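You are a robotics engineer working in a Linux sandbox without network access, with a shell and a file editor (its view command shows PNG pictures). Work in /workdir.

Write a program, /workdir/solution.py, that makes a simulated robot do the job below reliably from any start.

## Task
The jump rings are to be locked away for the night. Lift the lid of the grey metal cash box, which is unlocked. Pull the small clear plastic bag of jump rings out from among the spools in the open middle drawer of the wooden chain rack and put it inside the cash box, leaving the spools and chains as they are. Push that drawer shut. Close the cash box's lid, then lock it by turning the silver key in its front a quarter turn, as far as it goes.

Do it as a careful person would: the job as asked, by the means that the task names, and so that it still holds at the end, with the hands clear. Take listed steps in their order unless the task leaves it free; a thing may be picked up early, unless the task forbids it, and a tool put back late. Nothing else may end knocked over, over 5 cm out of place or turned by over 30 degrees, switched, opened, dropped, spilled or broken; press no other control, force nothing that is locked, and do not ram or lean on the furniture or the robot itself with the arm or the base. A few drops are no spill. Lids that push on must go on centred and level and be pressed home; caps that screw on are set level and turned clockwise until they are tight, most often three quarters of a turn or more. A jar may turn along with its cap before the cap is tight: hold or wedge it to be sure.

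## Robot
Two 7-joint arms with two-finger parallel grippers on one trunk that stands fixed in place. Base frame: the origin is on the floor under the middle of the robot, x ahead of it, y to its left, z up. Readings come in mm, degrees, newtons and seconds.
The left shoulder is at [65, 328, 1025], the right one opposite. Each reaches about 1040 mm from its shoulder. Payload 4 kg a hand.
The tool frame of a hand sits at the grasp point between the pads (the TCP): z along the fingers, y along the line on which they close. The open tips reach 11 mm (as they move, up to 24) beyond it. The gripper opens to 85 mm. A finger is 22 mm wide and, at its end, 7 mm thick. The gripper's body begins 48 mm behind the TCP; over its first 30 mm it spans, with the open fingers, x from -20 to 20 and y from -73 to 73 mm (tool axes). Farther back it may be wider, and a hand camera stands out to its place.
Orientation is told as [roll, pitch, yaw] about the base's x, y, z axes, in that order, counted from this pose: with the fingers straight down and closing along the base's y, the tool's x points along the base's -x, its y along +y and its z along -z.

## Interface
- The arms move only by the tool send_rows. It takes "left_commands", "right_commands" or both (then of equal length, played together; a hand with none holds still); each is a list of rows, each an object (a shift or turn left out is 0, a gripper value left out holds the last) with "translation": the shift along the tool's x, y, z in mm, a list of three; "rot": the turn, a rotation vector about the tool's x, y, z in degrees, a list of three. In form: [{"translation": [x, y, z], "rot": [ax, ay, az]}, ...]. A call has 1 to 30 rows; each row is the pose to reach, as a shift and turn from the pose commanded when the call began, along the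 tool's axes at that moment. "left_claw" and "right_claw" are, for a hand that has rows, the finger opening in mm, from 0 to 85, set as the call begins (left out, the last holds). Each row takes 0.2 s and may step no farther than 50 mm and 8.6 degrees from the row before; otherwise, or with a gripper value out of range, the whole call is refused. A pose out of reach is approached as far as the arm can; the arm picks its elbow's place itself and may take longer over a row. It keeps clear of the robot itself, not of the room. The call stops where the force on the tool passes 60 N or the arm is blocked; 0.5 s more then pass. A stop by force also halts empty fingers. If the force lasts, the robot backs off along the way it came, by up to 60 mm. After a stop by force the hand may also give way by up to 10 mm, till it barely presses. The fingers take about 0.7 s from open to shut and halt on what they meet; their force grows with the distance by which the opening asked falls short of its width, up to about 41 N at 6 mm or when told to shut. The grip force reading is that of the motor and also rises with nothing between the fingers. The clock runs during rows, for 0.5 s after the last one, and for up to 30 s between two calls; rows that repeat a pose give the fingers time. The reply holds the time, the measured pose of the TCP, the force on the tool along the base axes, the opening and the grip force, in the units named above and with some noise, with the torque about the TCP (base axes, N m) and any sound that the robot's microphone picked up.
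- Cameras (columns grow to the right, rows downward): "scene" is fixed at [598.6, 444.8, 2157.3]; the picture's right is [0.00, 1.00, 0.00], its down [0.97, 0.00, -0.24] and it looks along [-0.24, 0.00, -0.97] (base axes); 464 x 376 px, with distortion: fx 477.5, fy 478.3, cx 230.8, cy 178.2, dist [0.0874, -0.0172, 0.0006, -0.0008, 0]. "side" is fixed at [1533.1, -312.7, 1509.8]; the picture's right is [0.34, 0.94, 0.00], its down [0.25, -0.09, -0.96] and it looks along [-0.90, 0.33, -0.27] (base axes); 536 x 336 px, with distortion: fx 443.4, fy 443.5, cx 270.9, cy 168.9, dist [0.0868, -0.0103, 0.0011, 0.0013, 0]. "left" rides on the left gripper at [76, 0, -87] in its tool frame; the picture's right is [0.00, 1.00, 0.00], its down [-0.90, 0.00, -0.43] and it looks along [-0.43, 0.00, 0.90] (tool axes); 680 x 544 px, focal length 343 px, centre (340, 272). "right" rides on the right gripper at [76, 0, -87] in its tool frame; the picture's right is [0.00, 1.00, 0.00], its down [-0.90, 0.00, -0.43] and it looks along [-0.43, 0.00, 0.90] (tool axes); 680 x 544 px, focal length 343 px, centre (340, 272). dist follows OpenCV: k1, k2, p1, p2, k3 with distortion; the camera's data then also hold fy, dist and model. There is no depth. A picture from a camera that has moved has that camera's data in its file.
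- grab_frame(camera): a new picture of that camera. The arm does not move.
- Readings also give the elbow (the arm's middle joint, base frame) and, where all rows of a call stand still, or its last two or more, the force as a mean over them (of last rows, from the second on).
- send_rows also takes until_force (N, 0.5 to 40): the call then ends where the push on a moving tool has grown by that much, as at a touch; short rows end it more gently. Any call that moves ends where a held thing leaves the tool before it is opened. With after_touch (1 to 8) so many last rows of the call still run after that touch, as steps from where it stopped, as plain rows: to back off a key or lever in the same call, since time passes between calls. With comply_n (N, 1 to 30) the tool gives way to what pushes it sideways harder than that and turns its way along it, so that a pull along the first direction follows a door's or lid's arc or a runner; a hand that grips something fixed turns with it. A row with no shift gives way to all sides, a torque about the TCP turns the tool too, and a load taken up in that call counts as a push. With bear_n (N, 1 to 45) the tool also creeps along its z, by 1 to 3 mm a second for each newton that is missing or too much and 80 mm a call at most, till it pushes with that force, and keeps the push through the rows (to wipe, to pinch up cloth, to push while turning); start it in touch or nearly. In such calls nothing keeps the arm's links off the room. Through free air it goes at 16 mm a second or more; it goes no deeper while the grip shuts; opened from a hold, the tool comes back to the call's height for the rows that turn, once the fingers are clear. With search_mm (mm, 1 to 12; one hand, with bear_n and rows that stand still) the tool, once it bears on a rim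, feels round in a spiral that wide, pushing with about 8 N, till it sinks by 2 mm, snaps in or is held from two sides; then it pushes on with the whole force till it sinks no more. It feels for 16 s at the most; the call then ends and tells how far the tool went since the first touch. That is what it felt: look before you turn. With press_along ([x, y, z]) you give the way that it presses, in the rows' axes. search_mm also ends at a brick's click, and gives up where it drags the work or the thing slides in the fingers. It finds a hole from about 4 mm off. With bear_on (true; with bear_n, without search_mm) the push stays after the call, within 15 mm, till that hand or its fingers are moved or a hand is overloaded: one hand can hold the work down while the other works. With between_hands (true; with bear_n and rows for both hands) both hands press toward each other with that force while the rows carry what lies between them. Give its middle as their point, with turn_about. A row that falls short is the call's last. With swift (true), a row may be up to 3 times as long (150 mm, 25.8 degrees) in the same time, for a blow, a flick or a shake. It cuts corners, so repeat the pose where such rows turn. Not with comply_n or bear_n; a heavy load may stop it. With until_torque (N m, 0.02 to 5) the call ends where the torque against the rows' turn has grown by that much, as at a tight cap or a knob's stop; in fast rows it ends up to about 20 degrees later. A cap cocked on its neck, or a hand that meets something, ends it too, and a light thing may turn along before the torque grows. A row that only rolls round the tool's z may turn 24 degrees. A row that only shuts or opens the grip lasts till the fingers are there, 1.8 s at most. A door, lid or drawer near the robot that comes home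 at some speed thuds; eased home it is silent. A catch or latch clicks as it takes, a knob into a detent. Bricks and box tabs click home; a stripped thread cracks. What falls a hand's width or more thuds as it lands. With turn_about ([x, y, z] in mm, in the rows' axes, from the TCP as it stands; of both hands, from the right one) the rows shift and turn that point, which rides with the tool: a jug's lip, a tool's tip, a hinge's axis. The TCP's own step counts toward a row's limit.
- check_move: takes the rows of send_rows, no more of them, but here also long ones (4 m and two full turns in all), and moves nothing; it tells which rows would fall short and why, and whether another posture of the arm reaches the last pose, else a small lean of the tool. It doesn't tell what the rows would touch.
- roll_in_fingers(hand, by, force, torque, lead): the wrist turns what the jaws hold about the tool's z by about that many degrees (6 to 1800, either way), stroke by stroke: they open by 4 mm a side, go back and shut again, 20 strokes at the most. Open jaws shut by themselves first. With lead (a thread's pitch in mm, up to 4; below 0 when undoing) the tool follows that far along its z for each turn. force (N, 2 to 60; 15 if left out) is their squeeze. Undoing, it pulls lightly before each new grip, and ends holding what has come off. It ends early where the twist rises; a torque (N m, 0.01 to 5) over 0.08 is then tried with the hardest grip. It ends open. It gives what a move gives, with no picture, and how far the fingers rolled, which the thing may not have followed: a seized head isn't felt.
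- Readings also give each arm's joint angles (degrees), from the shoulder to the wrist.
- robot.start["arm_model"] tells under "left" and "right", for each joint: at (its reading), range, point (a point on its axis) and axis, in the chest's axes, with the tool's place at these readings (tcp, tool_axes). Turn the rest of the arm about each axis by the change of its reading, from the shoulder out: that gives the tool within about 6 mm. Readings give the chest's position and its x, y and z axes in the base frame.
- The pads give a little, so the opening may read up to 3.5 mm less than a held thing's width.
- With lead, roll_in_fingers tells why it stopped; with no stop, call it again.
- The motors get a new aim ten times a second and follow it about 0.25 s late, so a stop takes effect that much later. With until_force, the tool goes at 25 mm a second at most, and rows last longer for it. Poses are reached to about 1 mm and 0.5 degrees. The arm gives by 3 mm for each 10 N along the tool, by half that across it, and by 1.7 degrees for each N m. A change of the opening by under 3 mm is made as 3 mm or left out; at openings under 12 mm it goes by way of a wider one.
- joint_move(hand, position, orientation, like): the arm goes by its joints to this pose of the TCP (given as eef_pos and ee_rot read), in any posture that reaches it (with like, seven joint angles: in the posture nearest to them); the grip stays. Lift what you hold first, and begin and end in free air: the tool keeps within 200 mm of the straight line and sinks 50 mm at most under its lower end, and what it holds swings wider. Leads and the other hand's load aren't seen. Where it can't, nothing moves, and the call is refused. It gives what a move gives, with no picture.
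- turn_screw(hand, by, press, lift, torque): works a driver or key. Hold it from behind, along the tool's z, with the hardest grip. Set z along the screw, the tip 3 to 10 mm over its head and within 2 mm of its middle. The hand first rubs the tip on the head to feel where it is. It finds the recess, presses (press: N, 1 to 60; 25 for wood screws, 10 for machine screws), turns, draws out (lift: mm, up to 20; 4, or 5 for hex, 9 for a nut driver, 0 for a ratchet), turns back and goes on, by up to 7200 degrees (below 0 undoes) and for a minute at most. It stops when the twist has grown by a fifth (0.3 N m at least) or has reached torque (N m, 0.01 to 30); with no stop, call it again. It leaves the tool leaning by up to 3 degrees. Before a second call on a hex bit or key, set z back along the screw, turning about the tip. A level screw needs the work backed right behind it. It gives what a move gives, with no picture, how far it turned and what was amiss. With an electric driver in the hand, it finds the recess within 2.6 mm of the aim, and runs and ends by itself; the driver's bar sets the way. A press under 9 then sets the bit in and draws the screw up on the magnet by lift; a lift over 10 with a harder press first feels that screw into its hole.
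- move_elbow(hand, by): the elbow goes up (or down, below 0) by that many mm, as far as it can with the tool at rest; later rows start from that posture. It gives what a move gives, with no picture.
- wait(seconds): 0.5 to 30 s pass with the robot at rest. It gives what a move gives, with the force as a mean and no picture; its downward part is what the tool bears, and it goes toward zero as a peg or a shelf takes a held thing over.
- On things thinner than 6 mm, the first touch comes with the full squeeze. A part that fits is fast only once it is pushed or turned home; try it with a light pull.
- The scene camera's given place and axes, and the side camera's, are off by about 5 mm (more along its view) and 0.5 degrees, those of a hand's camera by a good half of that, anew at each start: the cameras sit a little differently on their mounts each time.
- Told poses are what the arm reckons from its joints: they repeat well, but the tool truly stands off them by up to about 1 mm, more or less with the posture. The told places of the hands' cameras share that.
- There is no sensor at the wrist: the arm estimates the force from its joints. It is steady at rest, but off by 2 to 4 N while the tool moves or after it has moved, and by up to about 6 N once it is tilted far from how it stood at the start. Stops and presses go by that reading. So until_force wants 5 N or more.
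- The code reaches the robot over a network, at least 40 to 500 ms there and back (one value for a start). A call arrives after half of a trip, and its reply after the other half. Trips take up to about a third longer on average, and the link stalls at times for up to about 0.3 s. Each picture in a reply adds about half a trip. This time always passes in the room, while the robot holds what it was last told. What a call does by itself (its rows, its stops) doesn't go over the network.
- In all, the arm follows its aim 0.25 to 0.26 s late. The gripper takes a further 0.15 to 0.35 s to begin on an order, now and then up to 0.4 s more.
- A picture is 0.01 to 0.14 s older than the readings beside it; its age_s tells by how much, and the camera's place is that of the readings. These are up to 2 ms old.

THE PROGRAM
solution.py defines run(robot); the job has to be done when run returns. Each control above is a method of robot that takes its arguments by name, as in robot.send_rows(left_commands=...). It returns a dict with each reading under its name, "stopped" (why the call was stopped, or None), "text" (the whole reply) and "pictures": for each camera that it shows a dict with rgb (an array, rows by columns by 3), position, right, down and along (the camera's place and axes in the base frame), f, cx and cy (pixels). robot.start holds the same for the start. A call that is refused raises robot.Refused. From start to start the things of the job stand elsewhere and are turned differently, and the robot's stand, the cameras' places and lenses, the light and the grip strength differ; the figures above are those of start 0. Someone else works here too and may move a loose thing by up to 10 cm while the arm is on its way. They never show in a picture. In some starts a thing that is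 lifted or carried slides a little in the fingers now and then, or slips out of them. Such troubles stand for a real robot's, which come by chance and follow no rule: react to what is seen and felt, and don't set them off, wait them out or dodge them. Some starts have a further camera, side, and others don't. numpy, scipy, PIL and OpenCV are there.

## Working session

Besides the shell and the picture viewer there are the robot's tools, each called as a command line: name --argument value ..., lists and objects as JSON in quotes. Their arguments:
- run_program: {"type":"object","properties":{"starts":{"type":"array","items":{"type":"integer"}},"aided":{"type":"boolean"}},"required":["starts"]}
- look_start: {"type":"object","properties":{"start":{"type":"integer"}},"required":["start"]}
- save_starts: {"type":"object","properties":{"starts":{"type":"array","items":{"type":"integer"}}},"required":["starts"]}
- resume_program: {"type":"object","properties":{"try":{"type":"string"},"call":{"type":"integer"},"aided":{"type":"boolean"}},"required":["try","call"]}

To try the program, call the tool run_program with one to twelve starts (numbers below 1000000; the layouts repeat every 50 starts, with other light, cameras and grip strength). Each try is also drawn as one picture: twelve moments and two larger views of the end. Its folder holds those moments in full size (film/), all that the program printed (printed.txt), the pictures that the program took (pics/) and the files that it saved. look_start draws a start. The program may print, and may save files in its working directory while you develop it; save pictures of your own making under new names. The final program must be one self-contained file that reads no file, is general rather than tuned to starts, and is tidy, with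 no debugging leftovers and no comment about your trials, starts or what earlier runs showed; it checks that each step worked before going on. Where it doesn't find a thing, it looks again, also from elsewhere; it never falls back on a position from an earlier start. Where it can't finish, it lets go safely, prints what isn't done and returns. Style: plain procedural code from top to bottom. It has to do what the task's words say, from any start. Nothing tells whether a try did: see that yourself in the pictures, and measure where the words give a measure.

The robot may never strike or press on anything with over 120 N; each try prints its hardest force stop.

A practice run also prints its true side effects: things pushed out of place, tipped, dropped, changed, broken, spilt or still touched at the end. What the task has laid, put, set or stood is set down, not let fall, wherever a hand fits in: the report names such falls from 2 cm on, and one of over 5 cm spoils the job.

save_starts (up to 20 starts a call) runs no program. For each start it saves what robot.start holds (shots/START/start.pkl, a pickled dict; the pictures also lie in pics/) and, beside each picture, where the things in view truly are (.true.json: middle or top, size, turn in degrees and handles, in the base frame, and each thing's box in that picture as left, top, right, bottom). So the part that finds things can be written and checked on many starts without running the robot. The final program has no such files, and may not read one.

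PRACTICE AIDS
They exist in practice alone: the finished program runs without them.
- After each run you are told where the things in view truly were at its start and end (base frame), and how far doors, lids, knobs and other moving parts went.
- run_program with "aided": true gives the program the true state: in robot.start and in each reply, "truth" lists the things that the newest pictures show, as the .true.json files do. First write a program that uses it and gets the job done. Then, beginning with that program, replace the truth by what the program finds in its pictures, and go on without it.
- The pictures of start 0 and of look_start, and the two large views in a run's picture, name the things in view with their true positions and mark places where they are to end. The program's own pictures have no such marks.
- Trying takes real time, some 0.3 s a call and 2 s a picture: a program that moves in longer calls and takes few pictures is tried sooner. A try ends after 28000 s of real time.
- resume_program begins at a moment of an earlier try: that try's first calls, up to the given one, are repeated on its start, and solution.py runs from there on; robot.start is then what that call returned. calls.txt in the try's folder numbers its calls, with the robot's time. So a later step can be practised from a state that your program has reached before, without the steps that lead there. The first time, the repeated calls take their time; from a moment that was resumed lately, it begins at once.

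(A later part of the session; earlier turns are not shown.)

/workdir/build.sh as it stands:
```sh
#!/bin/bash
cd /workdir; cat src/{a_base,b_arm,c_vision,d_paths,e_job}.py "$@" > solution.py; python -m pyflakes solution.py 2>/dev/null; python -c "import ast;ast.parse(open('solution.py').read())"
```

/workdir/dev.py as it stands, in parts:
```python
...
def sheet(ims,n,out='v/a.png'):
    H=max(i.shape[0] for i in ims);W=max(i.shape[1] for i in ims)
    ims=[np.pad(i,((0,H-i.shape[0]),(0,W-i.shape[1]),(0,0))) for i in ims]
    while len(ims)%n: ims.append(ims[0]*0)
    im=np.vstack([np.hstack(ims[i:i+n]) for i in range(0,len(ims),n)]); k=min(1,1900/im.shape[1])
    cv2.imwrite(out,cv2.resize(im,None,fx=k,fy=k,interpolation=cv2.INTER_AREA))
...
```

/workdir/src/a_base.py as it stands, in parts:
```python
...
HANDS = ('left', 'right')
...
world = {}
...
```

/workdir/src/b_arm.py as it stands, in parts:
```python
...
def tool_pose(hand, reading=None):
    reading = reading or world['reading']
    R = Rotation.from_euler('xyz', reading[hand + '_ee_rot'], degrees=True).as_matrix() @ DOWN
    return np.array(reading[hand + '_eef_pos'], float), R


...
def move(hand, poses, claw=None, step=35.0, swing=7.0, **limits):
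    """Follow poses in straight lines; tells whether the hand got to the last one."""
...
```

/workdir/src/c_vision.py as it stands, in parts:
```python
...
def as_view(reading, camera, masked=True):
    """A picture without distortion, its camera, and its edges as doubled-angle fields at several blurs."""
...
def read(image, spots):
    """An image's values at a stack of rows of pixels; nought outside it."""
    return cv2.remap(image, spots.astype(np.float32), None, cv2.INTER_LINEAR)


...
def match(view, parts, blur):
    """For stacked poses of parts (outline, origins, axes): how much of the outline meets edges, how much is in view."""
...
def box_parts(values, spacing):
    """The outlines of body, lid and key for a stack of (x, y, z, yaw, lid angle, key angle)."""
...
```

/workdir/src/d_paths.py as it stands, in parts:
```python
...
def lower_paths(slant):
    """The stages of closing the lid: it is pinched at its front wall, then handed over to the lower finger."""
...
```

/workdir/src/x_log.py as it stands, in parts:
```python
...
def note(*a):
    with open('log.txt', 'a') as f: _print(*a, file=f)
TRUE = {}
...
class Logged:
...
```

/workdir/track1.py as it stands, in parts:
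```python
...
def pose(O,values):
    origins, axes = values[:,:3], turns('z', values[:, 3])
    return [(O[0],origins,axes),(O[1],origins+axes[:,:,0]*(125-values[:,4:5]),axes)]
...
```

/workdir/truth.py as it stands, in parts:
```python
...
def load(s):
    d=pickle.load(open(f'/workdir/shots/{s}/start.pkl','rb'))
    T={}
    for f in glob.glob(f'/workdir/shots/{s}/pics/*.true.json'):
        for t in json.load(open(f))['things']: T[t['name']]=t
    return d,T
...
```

run_program --starts '[162,152,153,154,158,164,186,189]' --aided true

```text
start 162: the program ran to its end; ended at 279 s after 99 calls; force stops 0; side effects: none; picture: runs/012_start162/film.png
truly, at the start (base frame, mm): cash box lid middle [664.0, -269.0, 1016.0], turned to -0.0 degrees (shut 0.0, open 105.0); small bag of jump rings middle [962.0, 98.0, 1111.0], turned -14.0 degrees; middle chain drawer middle [905.0, 98.0, 1106.0], slid to 125.0 (shut 0.0, open 125.0); cash box key middle [597.0, -209.0, 969.0], turned to 90.0 degrees (shut 0.0, open 90.0); welding stylus middle [490.0, -554.0, 948.0], turned -135.0 degrees; spare gold rope chain spool middle [580.0, -552.0, 962.0], turned -135.0 degrees; cash box middle [665.0, -268.0, 966.0], turned -128.0 degrees; copper earth plate middle [388.0, -657.0, 946.0], turned -135.0 degrees; gold bangle middle [276.0, -728.0, 943.0], turned -135.0 degrees
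truly, at the end (base frame, mm): cash box lid middle [665.0, -265.0, 1016.0], turned to -0.0 degrees (shut 0.0, open 105.0); small bag of jump rings middle [646.0, -303.0, 943.0], turned -60.0 degrees; middle chain drawer middle [993.0, 9.0, 1106.0], slid to 0.0 (shut 0.0, open 125.0); cash box key middle [597.0, -205.0, 974.0], turned to -0.0 degrees (shut 0.0, open 90.0)
truly, parts that move: cash box lid turns from 0 (shut) to 105 (open) degrees: -0 at the start, -0 to 105 on the way, -0 at the end; middle chain drawer slides from 0 (shut) to 125 (open) mm: 125 at the start, -0 to 125 on the way, 0 at the end; cash box key turns from 0 (shut) to 90 (open) degrees: 90 at the start, -0 to 90 on the way, -0 at the end; top chain drawer slides from 0 (shut) to 125 (open) mm: 0 at the start, 0 to 0 on the way, 0 at the end

start 152: the program ran to its end; ended at 275 s after 98 calls; force stops 0; side effects: none; picture: runs/012_start152/film.png
truly, at the start (base frame, mm): cash box lid middle [593.0, -98.0, 1016.0], turned to -0.0 degrees (shut 0.0, open 105.0); small bag of jump rings middle [560.0, 400.0, 1111.0], turned 31.0 degrees; middle chain drawer middle [521.0, 359.0, 1106.0], slid to 125.0 (shut 0.0, open 125.0); cash box key middle [503.0, -102.0, 969.0], turned to 90.0 degrees (shut 0.0, open 90.0); gold paperclip chain middle [480.0, 335.0, 1127.0]; green enamel chain middle [480.0, 354.0, 1126.0]; rainbow enamel chain middle [480.0, 315.0, 1127.0]; gold figaro chain middle [480.0, 373.0, 1125.0]; red enamel chain middle [480.0, 295.0, 1125.0]; gold rolo chain middle [479.0, 393.0, 1124.0]; blue enamel chain middle [479.0, 275.0, 1124.0]; green bead chain middle [479.0, 255.0, 1123.0]; gold wheat chain middle [480.0, 415.0, 1127.0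]; right looped gold chain middle [482.0, 294.0, 1064.0]; left looped gold chain middle [482.0, 418.0, 1062.0]; turquoise bead chain middle [480.0, 217.0, 1125.0]
truly, at the end (base frame, mm): cash box lid middle [591.0, -100.0, 1016.0], turned to -0.0 degrees (shut 0.0, open 105.0); small bag of jump rings middle [622.0, -129.0, 943.0], turned 6.0 degrees; middle chain drawer middle [646.0, 359.0, 1106.0], slid to 0.0 (shut 0.0, open 125.0); cash box key middle [502.0, -105.0, 974.0], turned to -0.0 degrees (shut 0.0, open 90.0)
truly, parts that move: cash box lid turns from 0 (shut) to 105 (open) degrees: -0 at the start, -0 to 105 on the way, -0 at the end; middle chain drawer slides from 0 (shut) to 125 (open) mm: 125 at the start, -0 to 125 on the way, 0 at the end; cash box key turns from 0 (shut) to 90 (open) degrees: 90 at the start, -0 to 90 on the way, -0 at the end; top chain drawer slides from 0 (shut) to 125 (open) mm: 0 at the start, 0 to 0 on the way, 0 at the end

start 153: the program ran to its end; ended at 255 s after 99 calls; force stops 0; side effects: none; picture: runs/012_start153/film.png
truly, at the start (base frame, mm): cash box lid middle [637.0, -191.0, 1016.0], turned to -0.0 degrees (shut 0.0, open 105.0); small bag of jump rings middle [560.0, 350.0, 1111.0], turned 31.0 degrees; middle chain drawer middle [521.0, 309.0, 1106.0], slid to 125.0 (shut 0.0, open 125.0); cash box key middle [548.0, -207.0, 969.0], turned to 90.0 degrees (shut 0.0, open 90.0); gold rolo chain middle [479.0, 343.0, 1124.0]; gold figaro chain middle [480.0, 323.0, 1125.0]; gold wheat chain middle [480.0, 365.0, 1127.0]; green enamel chain middle [480.0, 304.0, 1126.0]; gold cable chain middle [480.0, 383.0, 1126.0]; gold paperclip chain middle [480.0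, 285.0, 1127.0]; gold ring chain middle [480.0, 404.0, 1125.0]; rainbow enamel chain middle [480.0, 265.0, 1127.0]; left looped gold chain middle [482.0, 368.0, 1062.0]; red enamel chain middle [480.0, 245.0, 1125.0]; blue enamel chain middle [479.0, 225.0, 1124.0]; right looped gold chain middle [482.0, 244.0, 1064.0]
truly, at the end (base frame, mm): cash box lid middle [633.0, -188.0, 1016.0], turned to -0.0 degrees (shut 0.0, open 105.0); small bag of jump rings middle [677.0, -252.0, 943.0], turned 18.0 degrees; cash box top [640.0, -185.0, 943.0], turned -77.0 degrees; middle chain drawer middle [646.0, 309.0, 1106.0], slid to 0.0 (shut 0.0, open 125.0); cash box key middle [545.0, -207.0, 974.0], turned to 0.0 degrees (shut 0.0, open 90.0)
truly, parts that move: cash box lid turns from 0 (shut) to 105 (open) degrees: -0 at the start, -0 to 105 on the way, -0 at the end; middle chain drawer slides from 0 (shut) to 125 (open) mm: 125 at the start, -0 to 125 on the way, 0 at the end; cash box key turns from 0 (shut) to 90 (open) degrees: 90 at the start, -0 to 90 on the way, 0 at the end; welder power key slides from 0 (shut) to 2 (open) mm: -0 at the start, -0 to -0 on the way, -0 at the end; top chain drawer slides from 0 (shut) to 125 (open) mm: 0 at the start, 0 to 0 on the way, 0 at the end

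start 154: the program ran to its end; ended at 237 s after 99 calls; force stops 0; side effects: none; picture: runs/012_start154/film.png
truly, at the start (base frame, mm): cash box lid middle [649.0, -88.0, 1016.0], turned to -0.0 degrees (shut 0.0, open 105.0); small bag of jump rings middle [610.0, 350.0, 1111.0], turned 31.0 degrees; middle chain drawer middle [571.0, 309.0, 1106.0], slid to 125.0 (shut 0.0, open 125.0); cash box key middle [559.0, -98.0, 969.0], turned to 90.0 degrees (shut 0.0, open 90.0); gold rolo chain middle [529.0, 343.0, 1124.0]; gold figaro chain middle [530.0, 323.0, 1125.0]; gold wheat chain middle [530.0, 365.0, 1127.0]; green enamel chain middle [530.0, 304.0, 1126.0]; gold cable chain middle [530.0, 383.0, 1126.0]; gold paperclip chain middle [530.0, 285.0, 1127.0]; gold ring chain middle [530.0, 404.0, 1125.0]; rainbow enamel chain middle [530.0, 265.0, 1127.0]; left looped gold chain middle [532.0, 368.0, 1062.0]; gold bar chain middle [529.0, 423.0, 1124.0]; red enamel chain middle [530.0, 245.0, 1125.0]; fine gold chain middle [529.0, 444.0, 1124.0]
truly, at the end (base frame, mm): cash box lid middle [627.0, -87.0, 1016.0], turned to -0.0 degrees (shut 0.0, open 105.0); small bag of jump rings middle [656.0, -161.0, 943.0], turned 4.0 degrees; middle chain drawer middle [696.0, 309.0, 1106.0], slid to 0.0 (shut 0.0, open 125.0); cash box key middle [537.0, -91.0, 974.0], turned to -0.0 degrees (shut 0.0, open 90.0)
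truly, parts that move: cash box lid turns from 0 (shut) to 105 (open) degrees: -0 at the start, -0 to 105 on the way, -0 at the end; middle chain drawer slides from 0 (shut) to 125 (open) mm: 125 at the start, -0 to 125 on the way, 0 at the end; cash box key turns from 0 (shut) to 90 (open) degrees: 90 at the start, -0 to 90 on the way, -0 at the end; top chain drawer slides from 0 (shut) to 125 (open) mm: 0 at the start, 0 to 0 on the way, 0 at the end

start 158: the program ran to its end; ended at 260 s after 100 calls; force stops 0; side effects: none; picture: runs/012_start158/film.png
truly, at the start (base frame, mm): cash box lid middle [823.0, -163.0, 1016.0], turned to -0.0 degrees (shut 0.0, open 105.0); small bag of jump rings middle [760.0, 300.0, 1111.0], turned 31.0 degrees; middle chain drawer middle [721.0, 259.0, 1106.0], slid to 125.0 (shut 0.0, open 125.0); cash box key middle [733.0, -160.0, 969.0], turned to 90.0 degrees (shut 0.0, open 90.0); gold rolo chain spool middle [745.0, 307.0, 1102.0], turned -90.0 degrees; gold cable chain spool middle [746.0, 341.0, 1102.0], turned -90.0 degrees; green enamel chain spool middle [746.0, 271.0, 1102.0], turned -90.0 degrees; gold bar chain spool middle [744.0, 410.0, 1102.0], turned -90.0 degrees; gold ring chain spool middle [750.0, 373.0, 1102.0], turned -90.0 degrees; red enamel chain spool middle [746.0, 202.0, 1109.0], turned -90.0 degrees; gold wheat chain spool middle [778.0, 325.0, 1102.0], turned -90.0 degrees; short empty spool middle [777.0, 357.0, 1093.0], turned -90.0 degrees; fine gold chain spool middle [775.0, 391.0, 1104.0], turned -90.0 degrees; gold figaro chain spool middle [776.0, 290.0, 1102.0], turned -90.0 degrees; gold curb chain spool middle [774.0, 421.0, 1104.0], turned -90.0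 degrees; gold paperclip chain spool middle [779.0, 254.0, 1102.0], turned -90.0 degrees
truly, at the end (base frame, mm): cash box lid middle [819.0, -162.0, 1016.0], turned to -0.0 degrees (shut 0.0, open 105.0); small bag of jump rings middle [846.0, -242.0, 943.0], turned 0.0 degrees; cash box top [827.0, -161.0, 943.0], turned -90.0 degrees; middle chain drawer middle [846.0, 259.0, 1106.0], slid to 0.0 (shut 0.0, open 125.0); cash box key middle [729.0, -159.0, 974.0], turned to -0.0 degrees (shut 0.0, open 90.0)
truly, parts that move: cash box lid turns from 0 (shut) to 105 (open) degrees: -0 at the start, -0 to 105 on the way, -0 at the end; middle chain drawer slides from 0 (shut) to 125 (open) mm: 125 at the start, -0 to 125 on the way, 0 at the end; cash box key turns from 0 (shut) to 90 (open) degrees: 90 at the start, -0 to 90 on the way, -0 at the end; top chain drawer slides from 0 (shut) to 125 (open) mm: 0 at the start, 0 to 0 on the way, 0 at the end

start 164: the program ran to its end; ended at 280 s after 99 calls; force stops 0; side effects: none; picture: runs/012_start164/film.png
truly, at the start (base frame, mm): cash box lid middle [644.0, -288.0, 1016.0], turned to -0.0 degrees (shut 0.0, open 105.0); small bag of jump rings middle [560.0, 200.0, 1111.0], turned 31.0 degrees; middle chain drawer middle [521.0, 159.0, 1106.0], slid to 125.0 (shut 0.0, open 125.0); cash box key middle [555.0, -274.0, 969.0], turned to 90.0 degrees (shut 0.0, open 90.0); double gold curb chain middle [480.0, 314.0, 1128.0]; fine gold chain middle [479.0, 294.0, 1124.0]; gold bar chain middle [479.0, 273.0, 1124.0]; gold ring chain middle [480.0, 254.0, 1125.0]; gold wheat chain middle [480.0, 215.0, 1127.0]; gold bar chain spool middle [544.0, 310.0, 1102.0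], turned -90.0 degrees; gold ring chain spool middle [550.0, 273.0, 1102.0], turned -90.0 degrees; gold cable chain spool middle [546.0, 241.0, 1102.0], turned -90.0 degrees; gold curb chain spool middle [574.0, 321.0, 1104.0], turned -90.0 degrees; fine gold chain spool middle [575.0, 291.0, 1104.0], turned -90.0 degrees; gold rolo chain spool middle [545.0, 207.0, 1102.0], turned -90.0 degrees; short empty spool middle [577.0, 257.0, 1093.0], turned -90.0 degrees
truly, at the end (base frame, mm): cash box lid middle [642.0, -288.0, 1016.0], turned to -0.0 degrees (shut 0.0, open 105.0); small bag of jump rings middle [666.0, -237.0, 943.0], turned -3.0 degrees; middle chain drawer middle [646.0, 159.0, 1106.0], slid to 0.0 (shut 0.0, open 125.0); cash box key middle [553.0, -277.0, 974.0], turned to -0.0 degrees (shut 0.0, open 90.0)
truly, parts that move: cash box lid turns from 0 (shut) to 105 (open) degrees: -0 at the start, -0 to 105 on the way, -0 at the end; middle chain drawer slides from 0 (shut) to 125 (open) mm: 125 at the start, -0 to 125 on the way, 0 at the end; cash box key turns from 0 (shut) to 90 (open) degrees: 90 at the start, -0 to 90 on the way, -0 at the end; top chain drawer slides from 0 (shut) to 125 (open) mm: 0 at the start, 0 to 0 on the way, 0 at the end; bottom chain drawer slides from 0 (shut) to 125 (open) mm: 0 at the start, 0 to 0 on the way, 0 at the end

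start 186: the program ran to its end; ended at 304 s after 101 calls; force stops 0; side effects: none; picture: runs/012_start186/film.png
truly, at the start (base frame, mm): cash box lid middle [679.0, -284.0, 1016.0], turned to -0.0 degrees (shut 0.0, open 105.0); small bag of jump rings middle [962.0, 98.0, 1111.0], turned -14.0 degrees; middle chain drawer middle [905.0, 98.0, 1106.0], slid to 125.0 (shut 0.0, open 125.0); cash box key middle [631.0, -208.0, 969.0], turned to 90.0 degrees (shut 0.0, open 90.0); welding stylus middle [490.0, -554.0, 948.0], turned -135.0 degrees; spare gold rope chain spool middle [580.0, -552.0, 962.0], turned -135.0 degrees; cash box middle [680.0, -284.0, 966.0], turned -145.0 degrees; copper earth plate middle [388.0, -657.0, 946.0], turned -135.0 degrees
truly, at the end (base frame, mm): cash box lid middle [679.0, -282.0, 1016.0], turned to -0.0 degrees (shut 0.0, open 105.0); small bag of jump rings middle [722.0, -267.0, 943.0], turned -35.0 degrees; middle chain drawer middle [993.0, 9.0, 1106.0], slid to 0.0 (shut 0.0, open 125.0); cash box key middle [629.0, -207.0, 974.0], turned to -0.0 degrees (shut 0.0, open 90.0)
truly, parts that move: cash box lid turns from 0 (shut) to 105 (open) degrees: -0 at the start, -0 to 105 on the way, -0 at the end; middle chain drawer slides from 0 (shut) to 125 (open) mm: 125 at the start, -0 to 125 on the way, 0 at the end; cash box key turns from 0 (shut) to 90 (open) degrees: 90 at the start, -0 to 90 on the way, -0 at the end; top chain drawer slides from 0 (shut) to 125 (open) mm: 0 at the start, 0 to 0 on the way, 0 at the end

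start 189: the program ran to its end; ended at 301 s after 100 calls; force stops 0; side effects: none; picture: runs/012_start189/film.png
truly, at the start (base frame, mm): cash box lid middle [563.0, -371.0, 1016.0], turned to -0.0 degrees (shut 0.0, open 105.0); small bag of jump rings middle [891.0, 28.0, 1111.0], turned -14.0 degrees; middle chain drawer middle [834.0, 27.0, 1106.0], slid to 125.0 (shut 0.0, open 125.0); cash box key middle [514.0, -296.0, 969.0], turned to 90.0 degrees (shut 0.0, open 90.0); cash box middle [565.0, -371.0, 966.0], turned -143.0 degrees; welding stylus middle [419.0, -624.0, 948.0], turned -135.0 degrees; spare gold rope chain spool middle [509.0, -622.0, 962.0], turned -135.0 degrees; copper earth plate middle [317.0, -728.0, 946.0], turned -135.0 degrees
truly, at the end (base frame, mm): cash box lid middle [561.0, -370.0, 1016.0], turned to -0.0 degrees (shut 0.0, open 105.0); small bag of jump rings middle [539.0, -406.0, 943.0], turned -65.0 degrees; middle chain drawer middle [923.0, -62.0, 1106.0], slid to 0.0 (shut 0.0, open 125.0); cash box key middle [511.0, -296.0, 974.0], turned to -0.0 degrees (shut 0.0, open 90.0)
truly, parts that move: cash box lid turns from 0 (shut) to 105 (open) degrees: -0 at the start, -0 to 105 on the way, -0 at the end; middle chain drawer slides from 0 (shut) to 125 (open) mm: 125 at the start, -0 to 125 on the way, 0 at the end; cash box key turns from 0 (shut) to 90 (open) degrees: 90 at the start, -0 to 90 on the way, -0 at the end; welder power key slides from 0 (shut) to 2 (open) mm: -0 at the start, -0 to -0 on the way, -0 at the end; top chain drawer slides from 0 (shut) to 125 (open) mm: 0 at the start, 0 to 0 on the way, 0 at the end
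```

```bash
cd /workdir; cat > stats.py <<'E'
import sys,glob,re,collections,numpy as np
np.set_printoptions(precision=2,suppress=True,linewidth=220)
S=collections.defaultdict(list)
for f in sorted(sum([glob.glob('runs/%s_*/log.txt'%r) for r in sys.argv[1:]],[])):
    L=open(f).read().split('\n'); prev=None; ev=[]; last=''
    for i,l in enumerate(L):
        m=re.match(r'   FIT (\S+) (\w+) \[(.*?)\] q (\S+)(?: err \[(.*)\])?',l)
        if l.startswith('PLAN'): last=l.split()[1].split('/')[0]
        if m:
            row=[float(m[4])]+([float(x) for x in m[5].split()][:5] if m[5] else [])
            if m[1].endswith('inspect_box'):
                if prev is None: prev=row; continue
                lo=min(prev[0],row[0]); row=max(prev,row); prev=None; S[m[1]+' margin'].append(([row[0]-lo],f))
            S[m[1]+' '+m[2]].append((row,f))
        elif l.startswith('   FIT pale'): S['pale'].append(([float(l.split()[-1])],f))
        elif l.startswith('REFUSED'): ev.append(last+':'+l[:60])
        elif "['" in l or '["' in l:
            t=l[l.index("['") if "['" in l else l.index('["'):]
            if not ('click' in t and last=='shut_drawer'): ev.append('%s@%s:%s'%(last,l.split()[0],re.sub(r'stopped in row|the force on the tool|the commanded pose.*|hand|as much as was asked','',t)[:80]))
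    print(f[5:-8],ev)
for k,v in S.items():
    n=min(len(r) for r,_ in v); a=np.array([r[:n] for r,_ in v])
    print('%-58s n%3d q %.2f..%.2f (%s)'%(k,len(a),a[:,0].min(),a[:,0].max(),v[a[:,0].argmin()][1][5:-8]),*(('mean',a[:,1:].mean(0).round(1),'max',np.abs(a[:,1:]).max(0)) if n>1 else ()))
E
python stats.py 012; grep -A14 "PLAN close_lid/approach" runs/012_start154/log.txt | cut -c1-170
```

```text
012_start152 []
012_start153 []
012_start154 ["close_lid@75:[' 4 (left ): the held thing left the tool; ", "close_lid@76:['heard: thud']"]
012_start158 []
012_start162 []
012_start164 ["stow_bag@47:[' 6 (right ): the held thing left the tool; "]
012_start186 []
012_start189 []
survey rack                                                n  8 q 0.31..0.39 (012_start152) mean [ 3.  -1.6  0.   0.3  0. ] max [ 8.5 13.5  0.   0.8  0. ]
survey box                                                 n  8 q 0.29..0.40 (012_start154) mean [0.8 1.  0.  0.4 0. ] max [3.9 3.9 0.  1.4 0. ]
survey/inspect_rack rack                                   n  8 q 0.42..0.53 (012_start162) mean [-0.8  0.   0.2 -0.1 -1. ] max [4.4 2.1 2.  0.3 2.5]
survey/inspect_box margin                                  n  8 q 0.24..0.41 (012_start164)
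survey/inspect_box box                                     n  8 q 0.47..0.59 (012_start153) mean [ 0.7  0.1 -0.3  0.1 -0.1] max [3.3 1.7 3.  0.4 0.3]
open_lid/approach_box/refine_box box                       n  8 q 0.44..0.53 (012_start152) mean [-0.6 -1.2 -0.1  0.  -0.1] max [2.4 3.1 1.4 0.6 0.3]
open_lid/raise_lid/refine_box box                          n  8 q 0.55..0.66 (012_start162) mean [-0.5 -1.2 -0.2 -0.1 -0.1] max [3.3 2.8 2.3 0.6 0.3]
open_lid/inspect_box margin                                n  8 q 0.14..0.21 (012_start186)
open_lid/inspect_box box                                   n  8 q 0.46..0.58 (012_start152) mean [ 0.6  0.5 -1.   0.   0.9] max [3.4 2.5 3.  0.4 2. ]
stow_bag/take_bag/approach_bag bag                         n  8 q 0.41..0.70 (012_start186) mean [-1.6 -0.2  0.2  0.3] max [4.8 2.6 2.  4.3]
stow_bag/take_bag/approach_bag/refine_bag bag              n  8 q 0.74..0.98 (012_start162) mean [-2.8 -0.3  0.2  1.5] max [10.2  1.6  2.   5.2]
stow_bag/take_bag/refine_bag bag                           n  8 q 0.91..0.98 (012_start152) mean [ 0.4 -0.4  0.2  1.3] max [3.9 1.6 2.  3.7]
stow_bag/lay_bag/refine_box box                            n  8 q 0.61..0.72 (012_start189) mean [-0.4  1.4  0.2 -0.   0.9] max [5.5 4.4 3.  0.3 2. ]
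stow_bag/inspect_box margin                                n  8 q 0.14..0.29 (012_start152)
stow_bag/inspect_box box                                   n  8 q 0.46..0.57 (012_start152) mean [ 1.2  0.6 -1.4 -0.   0.6] max [3.4 2.3 3.  0.4 1.7]
pale                                                       n  8 q 2214.00..2416.00 (012_start158)
shut_drawer/inspect_drawer rack                            n  8 q 0.31..0.46 (012_start164) mean [-0.8  0.2  0.2 -0.1 -1.2] max [4.4 2.1 2.  0.3 6.2]
close_lid/inspect_box margin                               n 16 q 0.14..0.46 (012_start152)
close_lid/inspect_box box                                  n 16 q 0.47..0.65 (012_start152) mean [ 0.6  0.4 -0.4 -0.1  0.5] max [4.2 2.4 3.  0.5 1.5]
close_lid/approach_box/refine_box box                      n  8 q 0.50..0.65 (012_start152) mean [ 1.2 -0.9  1.8 -0.1  0.9] max [4.7 3.5 3.  0.6 1.5]
close_lid/lower_lid/refine_box box                         n  8 q 0.53..0.61 (012_start154) mean [ 0.5  0.1  0.1 -0.5  0.6] max [4.1 4.1 2.9 1.1 1.5]
lock_box/swing_key/approach_box/refine_box box             n 16 q 0.55..0.69 (012_start152) mean [ 0.4  0.4  0.3 -0.1  0.2] max [3.4 1.5 2.9 0.5 0.6]
lock_box/swing_key/refine_box box                          n 16 q 0.51..0.68 (012_start152) mean [ 0.4  0.1  0.3 -0.1  0.2] max [2.9 2.2 3.  0.6 0.6]
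PLAN close_lid/approach_box/stand_by left (170,) [57. 49.  7. 29. 53. 71. 24.]
 63 j l t165 [ 695.5 -139.7 1236.4] F [ 2.1 -0.2  2. ] w 0.0 q [56 49  6 28 53 71 24] 
 64 s l t167 [ 695.4 -139.7 1236.4] F [ 2.4 -0.3  1.8] w 34.0 q [56 49  6 28 53 72 24] 
   LOOK 21_left_closelid-approachbox-refinebox ([684.0, -159.0, 943.0], 9.0, 90, [943.0, 944.0])
   FIT close_lid/approach_box/refine_box box [570.6 -97.1 943.    8.6 105.   29.9] q 0.57 err [  3.    2.4   3.   -0.6   0.  -60.1]
 66 s l t171 [ 785.1 -125.6 1167.2] F [ 1.3 -1.1 -1.8] w 34.0 q [49 58  5 22 51 64 26] 
 67 s l t172 [ 784.6 -125.5 1166.4] F [-0.5 -1.4 -0.2] w 15.1 q [49 58  6 22 51 64 25] 
 68 s l t175 [ 670.6 -141.8 1161.9] F [0.2 0.3 2.3] w 16.4 q [ 70  48  24  64  75  56 -17] 
 69 s l t177 [ 670.6 -141.9 1162.2] F [ 0.9 -1.2 -1.9] w 23.9 q [ 70  48  24  64  75  56 -17] 
 70 s l t178 [ 666.3 -144.1 1152.3] F [ 3.2  0.1 -2.7] w 24.4 q [66 46 16 58 64 58 -3] 
 71 s l t180 [ 665.9 -144.5 1153.1] F [ 2.8 -0.1 -0.8] w 44.3 q [66 46 16 58 64 58 -3] 
   LOOK 22_left_closelid-lowerlid-refinebox ([669.0, -159.0, 943.0], 6.0, 90, [943.0, 944.0])
   FIT close_lid/lower_lid/refine_box box [559.6 -90.4 937.8   5.7  59.6  91.6] q 0.53 err [ 4.1  4.1 -2.2 -1.1  1.5  1.6]
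 73 s l t187 [ 578.7 -156.3 1065.9] F [-0.7 -2.2 -1.8] w 44.7 q [64 43  5 60 48 64  5] 
 74 s l t192 [ 572.8 -158.  1029.6] F [-1.4 -2.1 10.8] w 47.2 q [66 44  7 65 50 61 -1] 
```

```bash
cd /workdir; sed -n '/^ 71 s/,/^ 80/p' runs/012_start154/log.txt | cut -c1-250; echo; sed -n '/^ 44/,/^ 50/p' runs/012_start164/log.txt | cut -c1-250; grep -h -A4 "lowerlid-refinebox" runs/012_start1{52,53,58,62}/log.txt | cut -c1-150
```

```text
 71 s l t180 [ 665.9 -144.5 1153.1] F [ 2.8 -0.1 -0.8] w 44.3 q [66 46 16 58 64 58 -3] 
   LOOK 22_left_closelid-lowerlid-refinebox ([669.0, -159.0, 943.0], 6.0, 90, [943.0, 944.0])
   FIT close_lid/lower_lid/refine_box box [559.6 -90.4 937.8   5.7  59.6  91.6] q 0.53 err [ 4.1  4.1 -2.2 -1.1  1.5  1.6]
 73 s l t187 [ 578.7 -156.3 1065.9] F [-0.7 -2.2 -1.8] w 44.7 q [64 43  5 60 48 64  5] 
 74 s l t192 [ 572.8 -158.  1029.6] F [-1.4 -2.1 10.8] w 47.2 q [66 44  7 65 50 61 -1] 
 75 s l t193 [ 546.4 -160.3 1059.3] F [ 0.6  1.5 -2.2] w 44.3 q [66 42  5 62 47 66  2] ['stopped in row 4 (left hand): the held thing left the tool; the commanded pose is now the measured one']
 76 s l t194 [ 533.2 -163.1 1119.5] F [ 3.6 -2.1 -0.9] w 44.1 q [68 40  5 56 46 73  7] ['heard: thud']
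PLAN close_lid/inspect_box/stand_by left (0, 45) [ 67.  29.   1.  58.  43.  82. -77.]
 77 j l t199 [ 479.1 -110.9 1196.5] F [ 1.7 -0.7 -0.7] w 44.1 q [ 68  29   2  57  43  82 -76] 
   LOOK 23_left_closelid-inspectbox ([658.0, -161.0, 943.0], 5.0, 90, [943.0, 944.0])
   FIT close_lid/inspect_box box [546.9 -91.6 939.4   4.6   0.2  92.8] q 0.53 err [-0.   1.4 -0.6 -0.4  0.2  2.8]
   FIT close_lid/inspect_box box [564.9 -62.  943.    4.4 107.   59.5] q 0.18 err [ 20.5  29.3   3.   -0.5 107.  -30.5]
PLAN lock_box/swing_key/approach_box/stand_by left (42,) [ 67.  25.  -6.  83.  47.  69. -93.]
 79 j l t203 [ 421.8 -101.6 1083.5] F [ 2.9 -1.9  0.4] w 44.1 q [ 68  24  -4  83  47  68 -93] 
 80 s l t204 [ 421.7 -101.6 1083.5] F [ 1.6 -3.2  0. ] w 34.0 q [ 68  25  -4  83  46  69 -92] 

 44 s r t135 [ 629.  -324.8 1117.4] F [ 0.5 -1.2 -0.4] w 0.8 q [-11  21  20  93 -67  70  18] 
   LOOK 17_right_stowbag-laybag-refinebox ([635.0, -288.0, 1093.0], -6.0, 62, [1071.0, 1116.0])
   FIT stow_bag/lay_bag/refine_box box [ 561.  -279.6  939.6   -5.6  106.5   24.7] q 0.72 err [ -3.   -0.9  -0.4   0.1   1.5 -65.3]
 46 s r t139 [ 664.9 -282.1 1001.9] F [ 1.4 -0.3 -0.4] w 0.8 q [ -8  32  14 100 -79  58  33] 
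 47 s r t141 [ 664.7 -282.3  994.1] F [ 1.1  0.9 -0.9] w 0.0 q [ -9  32  14 100 -80  58  34] ['stopped in row 6 (right hand): the held thing left the tool; the commanded pose is now the measured one']
 48 s r t142 [ 664.6 -282.2  994. ] F [ 1.1  0.9 -0.8] w 12.0 q [ -9  32  14 100 -80  58  34] 
 49 s r t144 [ 664.6 -282.2  994. ] F [ 1.1  1.  -0.7] w 26.0 q [ -9  32  14 100 -80  58  34] 
 50 s r t146 [ 637.5 -313.2 1125. ] F [ 1.5  0.6 -2. ] w 26.0 q [-10  21  18  91 -66  68  15] 
   LOOK 22_left_closelid-lowerlid-refinebox ([623.0, -128.0, 943.0], 6.0, 90, [943.0, 944.0])
   FIT close_lid/lower_lid/refine_box box [ 513.9 -106.1  939.9    4.6   58.3   15.1] q 0.57 err [  1.8  -1.2  -0.1  -0.6   0.5 -74.9]
 73 s l t218 [ 517.9 -165.3 1063.6] F [-4.  -4.7 -0.2] w 45.2 q [66 38 -1 69 54 65 -2] 
 74 s l t223 [ 513.1 -166.4 1019.5] F [-2.2 -1.9  0.1] w 44.4 q [67 40  0 74 56 61 -8] 
 75 s l t225 [ 471.8 -169.4 1115.7] F [ 0.  -3.  -0.8] w 44.4 q [70 34 -2 66 52 73  1] 
--
   LOOK 22_right_closelid-lowerlid-refinebox ([680.0, -254.0, 943.0], 18.0, 90, [943.0, 944.0])
   FIT close_lid/lower_lid/refine_box box [ 556.2 -208.7  939.5   13.3   57.7   23.5] q 0.61 err [ -0.7   0.5  -0.5  -0.6   0.6 -66.5]
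 74 s r t204 [ 569.8 -267.2 1063.2] F [ 0.  -3.3  1.8] w 45.2 q [-64  37 -98 121 -90 -38  20] 
 75 s r t208 [ 564.6 -268.6 1018.1] F [ 0.3 -2.4  2.3] w 44.7 q [-60  40 -92 127 -76 -39   7] 
 76 s r t210 [ 523.9 -277.5 1115.4] F [ 1.4 -1.6  2.6] w 44.7 q [ -78   37 -116  120 -105  -44   32] 
--
   LOOK 22_right_closelid-lowerlid-refinebox ([850.0, -243.0, 943.0], 1.0, 90, [943.0, 944.0])
   FIT close_lid/lower_lid/refine_box box [ 739.6 -163.5  940.8   -0.    57.9   93.2] q 0.59 err [-1.4 -0.5  0.8 -0.5  0.7  3.2]
 75 s r t208 [ 738.4 -223.8 1064. ] F [-4.   0.6 -0.2] w 44.0 q [  19   24    8   93   24   15 -123] 
 76 s r t213 [ 733.9 -222.9 1021.2] F [-2.3 -0.1  0.5] w 43.6 q [  25   27   16   98   25    7 -127] 
 77 s r t215 [ 692.4 -223.8 1115.8] F [-0.6  1.1  0.1] w 43.6 q [  21   16    8   95   25   22 -123] 
--
   LOOK 22_right_closelid-lowerlid-refinebox ([645.0, -306.0, 943.0], -59.0, 90, [943.0, 944.0])
   FIT close_lid/lower_lid/refine_box box [ 600.8 -218.4  942.9  -39.1   57.5   28.4] q 0.58 err [  1.4  -2.    2.9  -0.6  -0.2 -61.6]
 73 s r t219 [ 562.7 -264.4 1067.2] F [-3.6  1.4  0.8] w 45.0 q [  10   19  -31  105 -113  -67  -21] 
 74 s r t224 [ 558.4 -261.5 1021.3] F [-4.9  2.1  0.5] w 45.0 q [  11   23  -32  109 -108  -66  -30] 
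 75 s r t225 [ 525.8 -235.3 1119.7] F [-2.   0.2  2.7] w 44.3 q [  13   14  -35  100 -119  -76  -17] 
```

```bash
cd /workdir; cat > dev2.py <<'E'
from dev import *
def load2(f):
    c,r,w=pickle.load(open(f[:-4]+'.pkl','rb')); cam=os.path.basename(f).split('_')[1]
    r=dict(r,pictures={cam:dict(c,rgb=cv2.imread(f)[:,:,::-1])}); return r,cam,w
def view2(f):
    r,cam,w=load2(f); world['mount']=w['mount']; return as_view(r,cam),r,w
E
cat > tres.py <<'E'
from dev2 import *
from scipy.optimize import minimize
for run in sorted(glob.glob('runs/01[12]_*'))[int(sys.argv[1])::2]:
  for h in HANDS:
    F=[f for f in sorted(glob.glob(run+'/*_%s_*box.png'%h))]
    if len(F)<4: continue
    X=[view2(f) for f in F]; X=[x for x in X if 'box' in x[2]['true']]
    P=[box_parts(x[2]['true']['box'][None],4) for x in X]
    def cost(p,blur):
        s=0
        for (v,r,w),parts in zip(X,P):
            c=r['pictures'][h]; ax=np.array([c[k] for k in('right','down','along')]); K=v['rays']@ax.T
            vv=dict(v,eye=v['eye']+p[:3]@ax,rays=K@Rotation.from_rotvec(p[3:6]/200).as_matrix()@ax)
            s+=match(vv,parts,blur)[0][0]
        return -s
    p=np.zeros(6)
    for blur in (3,1.5,0.8): p=minimize(cost,p,(blur,),method='Powell',options=dict(xtol=.05,ftol=1e-4)).x
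    c=X[0][1]['pictures'][h]; ax=np.array([c[k] for k in('right','down','along')]); m=ax@tool_pose(h,X[0][1])[1]@X[0][2]['mount'][h]
    print(run[5:],h,len(X),'mount(cam axes)',m,'resid',p[:3],'rot',np.degrees(p[3:]/200).round(2).tolist(),'gain %.2f'%(cost(p,.8)/cost(0*p,.8)),flush=True)
E
python tres.py 0 > o1.txt & python tres.py 1 > o2.txt; wait; cat o1.txt o2.txt
```

```text
011_start151 left 16 mount(cam axes) [ 2.  -0.8  3.7] resid [-1.   2.2  1.1] rot [-0.06, -0.05, 0.16] gain 1.58
011_start196 left 14 mount(cam axes) [ 3.9  0.3 -3.1] resid [-1.5  1.4  1.1] rot [-0.02, -0.14, -0.04] gain 1.28
012_start153 left 4 mount(cam axes) [-0.7  2.9 -2.9] resid [ 0.2  0.7 -1.3] rot [0.01, 0.04, -0.08] gain 1.06
012_start153 right 10 mount(cam axes) [-1.7 -4.3  1.2] resid [-1.3  0.1  1.8] rot [0.16, -0.37, -0.17] gain 1.29
012_start158 left 4 mount(cam axes) [ 0.4  4.  -0.4] resid [-1.7  1.1  0.2] rot [-0.09, 0.01, 0.13] gain 1.21
012_start158 right 10 mount(cam axes) [-1.7 -0.8 -4.8] resid [-1.   0.4  2.3] rot [0.02, -0.12, -0.14] gain 1.19
012_start164 right 13 mount(cam axes) [ 0.4 -4.4 -0.2] resid [-1.1 -1.1 -0.5] rot [0.14, -0.07, 0.03] gain 1.10
012_start189 left 8 mount(cam axes) [ 1.3 -1.9 -1.7] resid [-0.4 -0.8 -0.7] rot [0.01, -0.11, -0.04] gain 1.11
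012_start189 right 6 mount(cam axes) [-1.2 -3.2  1.8] resid [0.7 2.5 1.4] rot [-0.5, 0.26, -0.15] gain 1.21
011_start162 left 4 mount(cam axes) [-3.5 -0.   1.3] resid [-0.8  0.5 -0.6] rot [-0.14, -0.34, -0.21] gain 1.22
011_start162 right 4 mount(cam axes) [-5.  -1.8  8.2] resid [1.2 2.8 0.6] rot [-0.2, 0.05, -0.29] gain 1.43
012_start152 left 14 mount(cam axes) [ 0.9 -1.4 -4.3] resid [ 0.1  2.8 -0.2] rot [0.12, 0.11, 0.23] gain 1.88
012_start154 left 14 mount(cam axes) [-0.5  0.2  9.4] resid [-0.   0.8 -0. ] rot [-0.13, -0.2, 0.35] gain 1.10
012_start162 left 8 mount(cam axes) [-3.5 -0.   1.2] resid [0.2 0.7 0.1] rot [-0.17, -0.2, -0.18] gain 1.24
012_start162 right 6 mount(cam axes) [-5.  -1.9  8.3] resid [1.5 3.1 0.3] rot [-0.25, 0.17, -0.33] gain 1.42
012_start186 left 8 mount(cam axes) [-0.9 -3.4  1.1] resid [0.3 1.9 0.9] rot [0.03, -0.05, -0.17] gain 1.88
012_start186 right 6 mount(cam axes) [-1.5 -0.7 -6.4] resid [-0.6  3.6  1.8] rot [-0.99, 0.06, -0.01] gain 1.34
```

```bash
cd /workdir; sed -n '60,76p' runs/012_start152/calls.txt | cut -c1-120; grep "PLAN close_lid/app" runs/012_start152/log.txt; cat > src/z_test.py <<'E'

def run(robot):
    robot = Logged(robot)
    world.update(robot=robot, reading=robot.start, model=MODEL, busy='left')
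    hand = 'left'
    def tr(tag):
        r = robot.grab_frame(camera='left'); note('   TRUE', tag, TRUE['box'])
        return r
    tr('start'); world['box'] = TRUE['box'].copy()
    st = lower_paths(163)
    for i, pose in enumerate(st[5] + st[6][:14:2]):
        move(hand, [pose], step=10); r = tr(i)
        if i % 3 == 0: cv2.imwrite('s%02d.png' % i, r['pictures']['left']['rgb'][:, :, ::-1])
E
python - <<'E'
import pickle
d=pickle.load(open('/workdir/shots/2/start.pkl','rb'))
open('/workdir/src/y_model.py','w').write('\nMODEL = %r\n'%d['arm_model'])
E
./build.sh src/x_log.py src/y_model.py src/z_test.py
```

```text
60 174.8 s grab_frame
61 180.9 s joint_move
62 181.3 s grab_frame
63 190.8 s joint_move
64 192.5 s send_rows
65 192.8 s grab_frame
66 197.2 s send_rows
67 199.2 s send_rows
68 203.2 s send_rows
69 204.9 s send_rows
70 207.1 s send_rows
71 209.5 s send_rows
72 209.8 s grab_frame
73 217.7 s send_rows
74 222.9 s send_rows
75 224.9 s send_rows
76 230.3 s joint_move
PLAN close_lid/approach_box/stand_by left (163,) [56. 47. -4. 25. 54. 79. 30.]
```

resume_program --try "012_start152" --call 72 --aided true

```text
start 152: the program ran to its end; ended at 245 s after 43 calls; force stops 0; side effects: cash box lid is still touched; picture: runs/013_start152/film.png
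truly, at the start (base frame, mm): cash box lid middle [593.0, -98.0, 1016.0], turned to -0.0 degrees (shut 0.0, open 105.0); small bag of jump rings middle [560.0, 400.0, 1111.0], turned 31.0 degrees; middle chain drawer middle [521.0, 359.0, 1106.0], slid to 125.0 (shut 0.0, open 125.0); cash box key middle [503.0, -102.0, 969.0], turned to 90.0 degrees (shut 0.0, open 90.0); gold paperclip chain middle [480.0, 335.0, 1127.0]; green enamel chain middle [480.0, 354.0, 1126.0]; rainbow enamel chain middle [480.0, 315.0, 1127.0]; gold figaro chain middle [480.0, 373.0, 1125.0]; red enamel chain middle [480.0, 295.0, 1125.0]; gold rolo chain middle [479.0, 393.0, 1124.0]; blue enamel chain middle [479.0, 275.0, 1124.0]; green bead chain middle [479.0, 255.0, 1123.0]; gold wheat chain middle [480.0, 415.0, 1127.0]; right looped gold chain middle [482.0, 294.0, 1064.0]; left looped gold chain middle [482.0, 418.0, 1062.0]; turquoise bead chain middle [480.0, 217.0, 1125.0]
truly, at the end (base frame, mm): cash box lid middle [595.0, -99.0, 1025.0], turned to 6.0 degrees (shut 0.0, open 105.0); small bag of jump rings middle [623.0, -128.0, 943.0], turned 6.0 degrees; middle chain drawer middle [646.0, 359.0, 1106.0], slid to 0.0 (shut 0.0, open 125.0); cash box key middle [502.0, -101.0, 969.0], turned to 90.0 degrees (shut 0.0, open 90.0); cash box middle [592.0, -97.0, 966.0], turned -85.0 degrees; spare gold rope chain spool middle [750.0, -330.0, 962.0], turned -90.0 degrees; welding stylus middle [688.0, -395.0, 948.0], turned -90.0 degrees; antique gold rope chain middle [583.0, 196.0, 997.0]; garnet bead chain middle [604.0, 196.0, 1124.0]; turquoise bead chain middle [605.0, 217.0, 1125.0]; pink bead chain middle [604.0, 236.0, 1124.0]; copper earth plate middle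 [689.0, -540.0, 946.0], turned -90.0 degrees; garnet bead chain spool middle [670.0, 229.0, 1102.0], turned -90.0 degrees; large gold paperclip chain middle [640.0, 199.0, 1248.0]; green bead chain middle [604.0, 255.0, 1123.0]; stylus lead middle [886.0, -393.0, 943.0]
truly, parts that move: cash box lid turns from 0 (shut) to 105 (open) degrees: -0 at the start, -0 to 105 on the way, 6 at the end; middle chain drawer slides from 0 (shut) to 125 (open) mm: 125 at the start, -0 to 125 on the way, 0 at the end; cash box key turns from 0 (shut) to 90 (open) degrees: 90 at the start, 90 to 90 on the way, 90 at the end; top chain drawer slides from 0 (shut) to 125 (open) mm: 0 at the start, 0 to 0 on the way, 0 at the end
```

```bash
cd /workdir; cut -c1-110 runs/013_start152/log.txt | paste - - | cut -c1-220 | sed 's/q \[[^]]*\]//'; python - <<'E'
from dev import *
sheet([cv2.imread(f) for f in sorted(glob.glob('runs/013_start152/s*.png'))[:6]],3)
E
```

```text
   TRUE start [ 512.  -105.   940.     5.3   57.8   90. ]	  2 s l t212 [ 602.3 -157.  1154.5] F [-1.5 -2.8 -1.4] w 44.8  
   TRUE 0 [ 511.  -104.   940.     5.1   56.4   90. ]	  4 s l t213 [ 601.5 -156.  1154.7] F [-1.9 -3.4 -0.7] w 44.8  
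   TRUE 1 [ 511.  -104.   940.     5.1   56.3   90. ]	  6 s l t215 [ 600.1 -158.  1154.1] F [-3.3 -2.8 -0.6] w 44.8  
   TRUE 2 [ 511.  -104.   940.     4.9   55.7   90. ]	  8 s l t216 [ 600.8 -156.7 1154.2] F [-2.4 -1.8  0.2] w 44.8  
   TRUE 3 [ 511.  -104.   940.     4.9   55.8   90. ]	 10 s l t218 [ 599.1 -157.6 1154.3] F [-2.3 -3.9 -0.9] w 44.8  
   TRUE 4 [ 511.  -104.   940.     4.9   55.4   90. ]	 12 s l t219 [ 598.8 -157.2 1153.9] F [-1.1 -2.8  0. ] w 44.8  
   TRUE 5 [ 511.  -104.   940.     4.9   55.1   90. ]	 14 s l t221 [ 599.  -157.2 1154.2] F [-1.5 -1.5  0.9] w 44.8  
   TRUE 6 [ 511.  -104.   940.     4.9   55.    90. ]	 16 s l t222 [ 589.2 -157.8 1148.2] F [-2.3  0.2 -0.4] w 44.8  
   TRUE 7 [ 511.  -104.   940.     4.9   51.2   90. ]	 18 s l t224 [ 579.6 -158.9 1140.1] F [-2.6 -2.8 -0.3] w 44.8  
   TRUE 8 [ 511.  -104.   940.     4.9   46.9   90. ]	 20 s l t226 [ 571.1 -160.1 1132.7] F [-1.  -2.  -1.7] w 44.8  
   TRUE 9 [ 511.  -104.   940.     4.9   43.2   90. ]	 22 s l t228 [ 562.6 -160.5 1124. ] F [-1.7 -3.1 -2.6] w 44.8  
   TRUE 10 [ 511.  -104.   940.     4.9   39.2   90. ]	 24 s l t229 [ 555.1 -160.9 1115.2] F [-1.6 -3.1  1.4] w 44.8  
   TRUE 11 [ 511.  -104.   940.     4.9   35.4   90. ]	 26 s l t231 [ 548.4 -162.9 1105.7] F [-3.   0.3 -1.2] w 44.8  
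   TRUE 12 [ 511.  -104.   940.     4.9   31.3   90. ]	 28 s l t233 [ 542.1 -162.4 1095.6] F [-1.8 -2.5 -2.7] w 44.8  
   TRUE 13 [ 511.  -104.   940.     4.9   27.3   90. ]	 30 s l t235 [ 527.7 -163.5 1095.9] F [-1.4 -2.5 -1.6] w 44.8  
   TRUE 14 [ 510.  -104.   940.     4.6   24.3   90. ]	 32 s l t236 [ 524.3 -164.  1086.2] F [-0.8 -2.7 -0.5] w 44.8  
   TRUE 15 [ 510.  -104.   940.     4.6   21.3   90. ]	 34 s l t238 [ 521.1 -164.2 1077.9] F [-1.1 -3.4 -0.6] w 44.8  
   TRUE 16 [ 510.  -104.   940.     4.6   18.1   90. ]	 36 s l t239 [ 518.2 -165.3 1068.1] F [-2.6 -1.3 -0.9] w 44.8  
   TRUE 17 [ 510.  -104.   940.     4.6   15.1   90. ]	 38 s l t241 [ 516.  -164.6 1059.5] F [-2.1 -3.3 -2.3] w 44.8  
   TRUE 18 [ 510.  -104.   940.     4.6   12.3   90. ]	 40 s l t242 [ 513.9 -165.1 1049.3] F [-1.2 -0.8 -0.1] w 44.8  
   TRUE 19 [ 510.  -104.   940.     4.6    9.    90. ]	 42 s l t244 [ 512.9 -165.2 1040.7] F [-3.5 -3.2 -1.6] w 45.2  
   TRUE 20 [ 511.  -104.   940.     4.9    6.2   90. ]	
```

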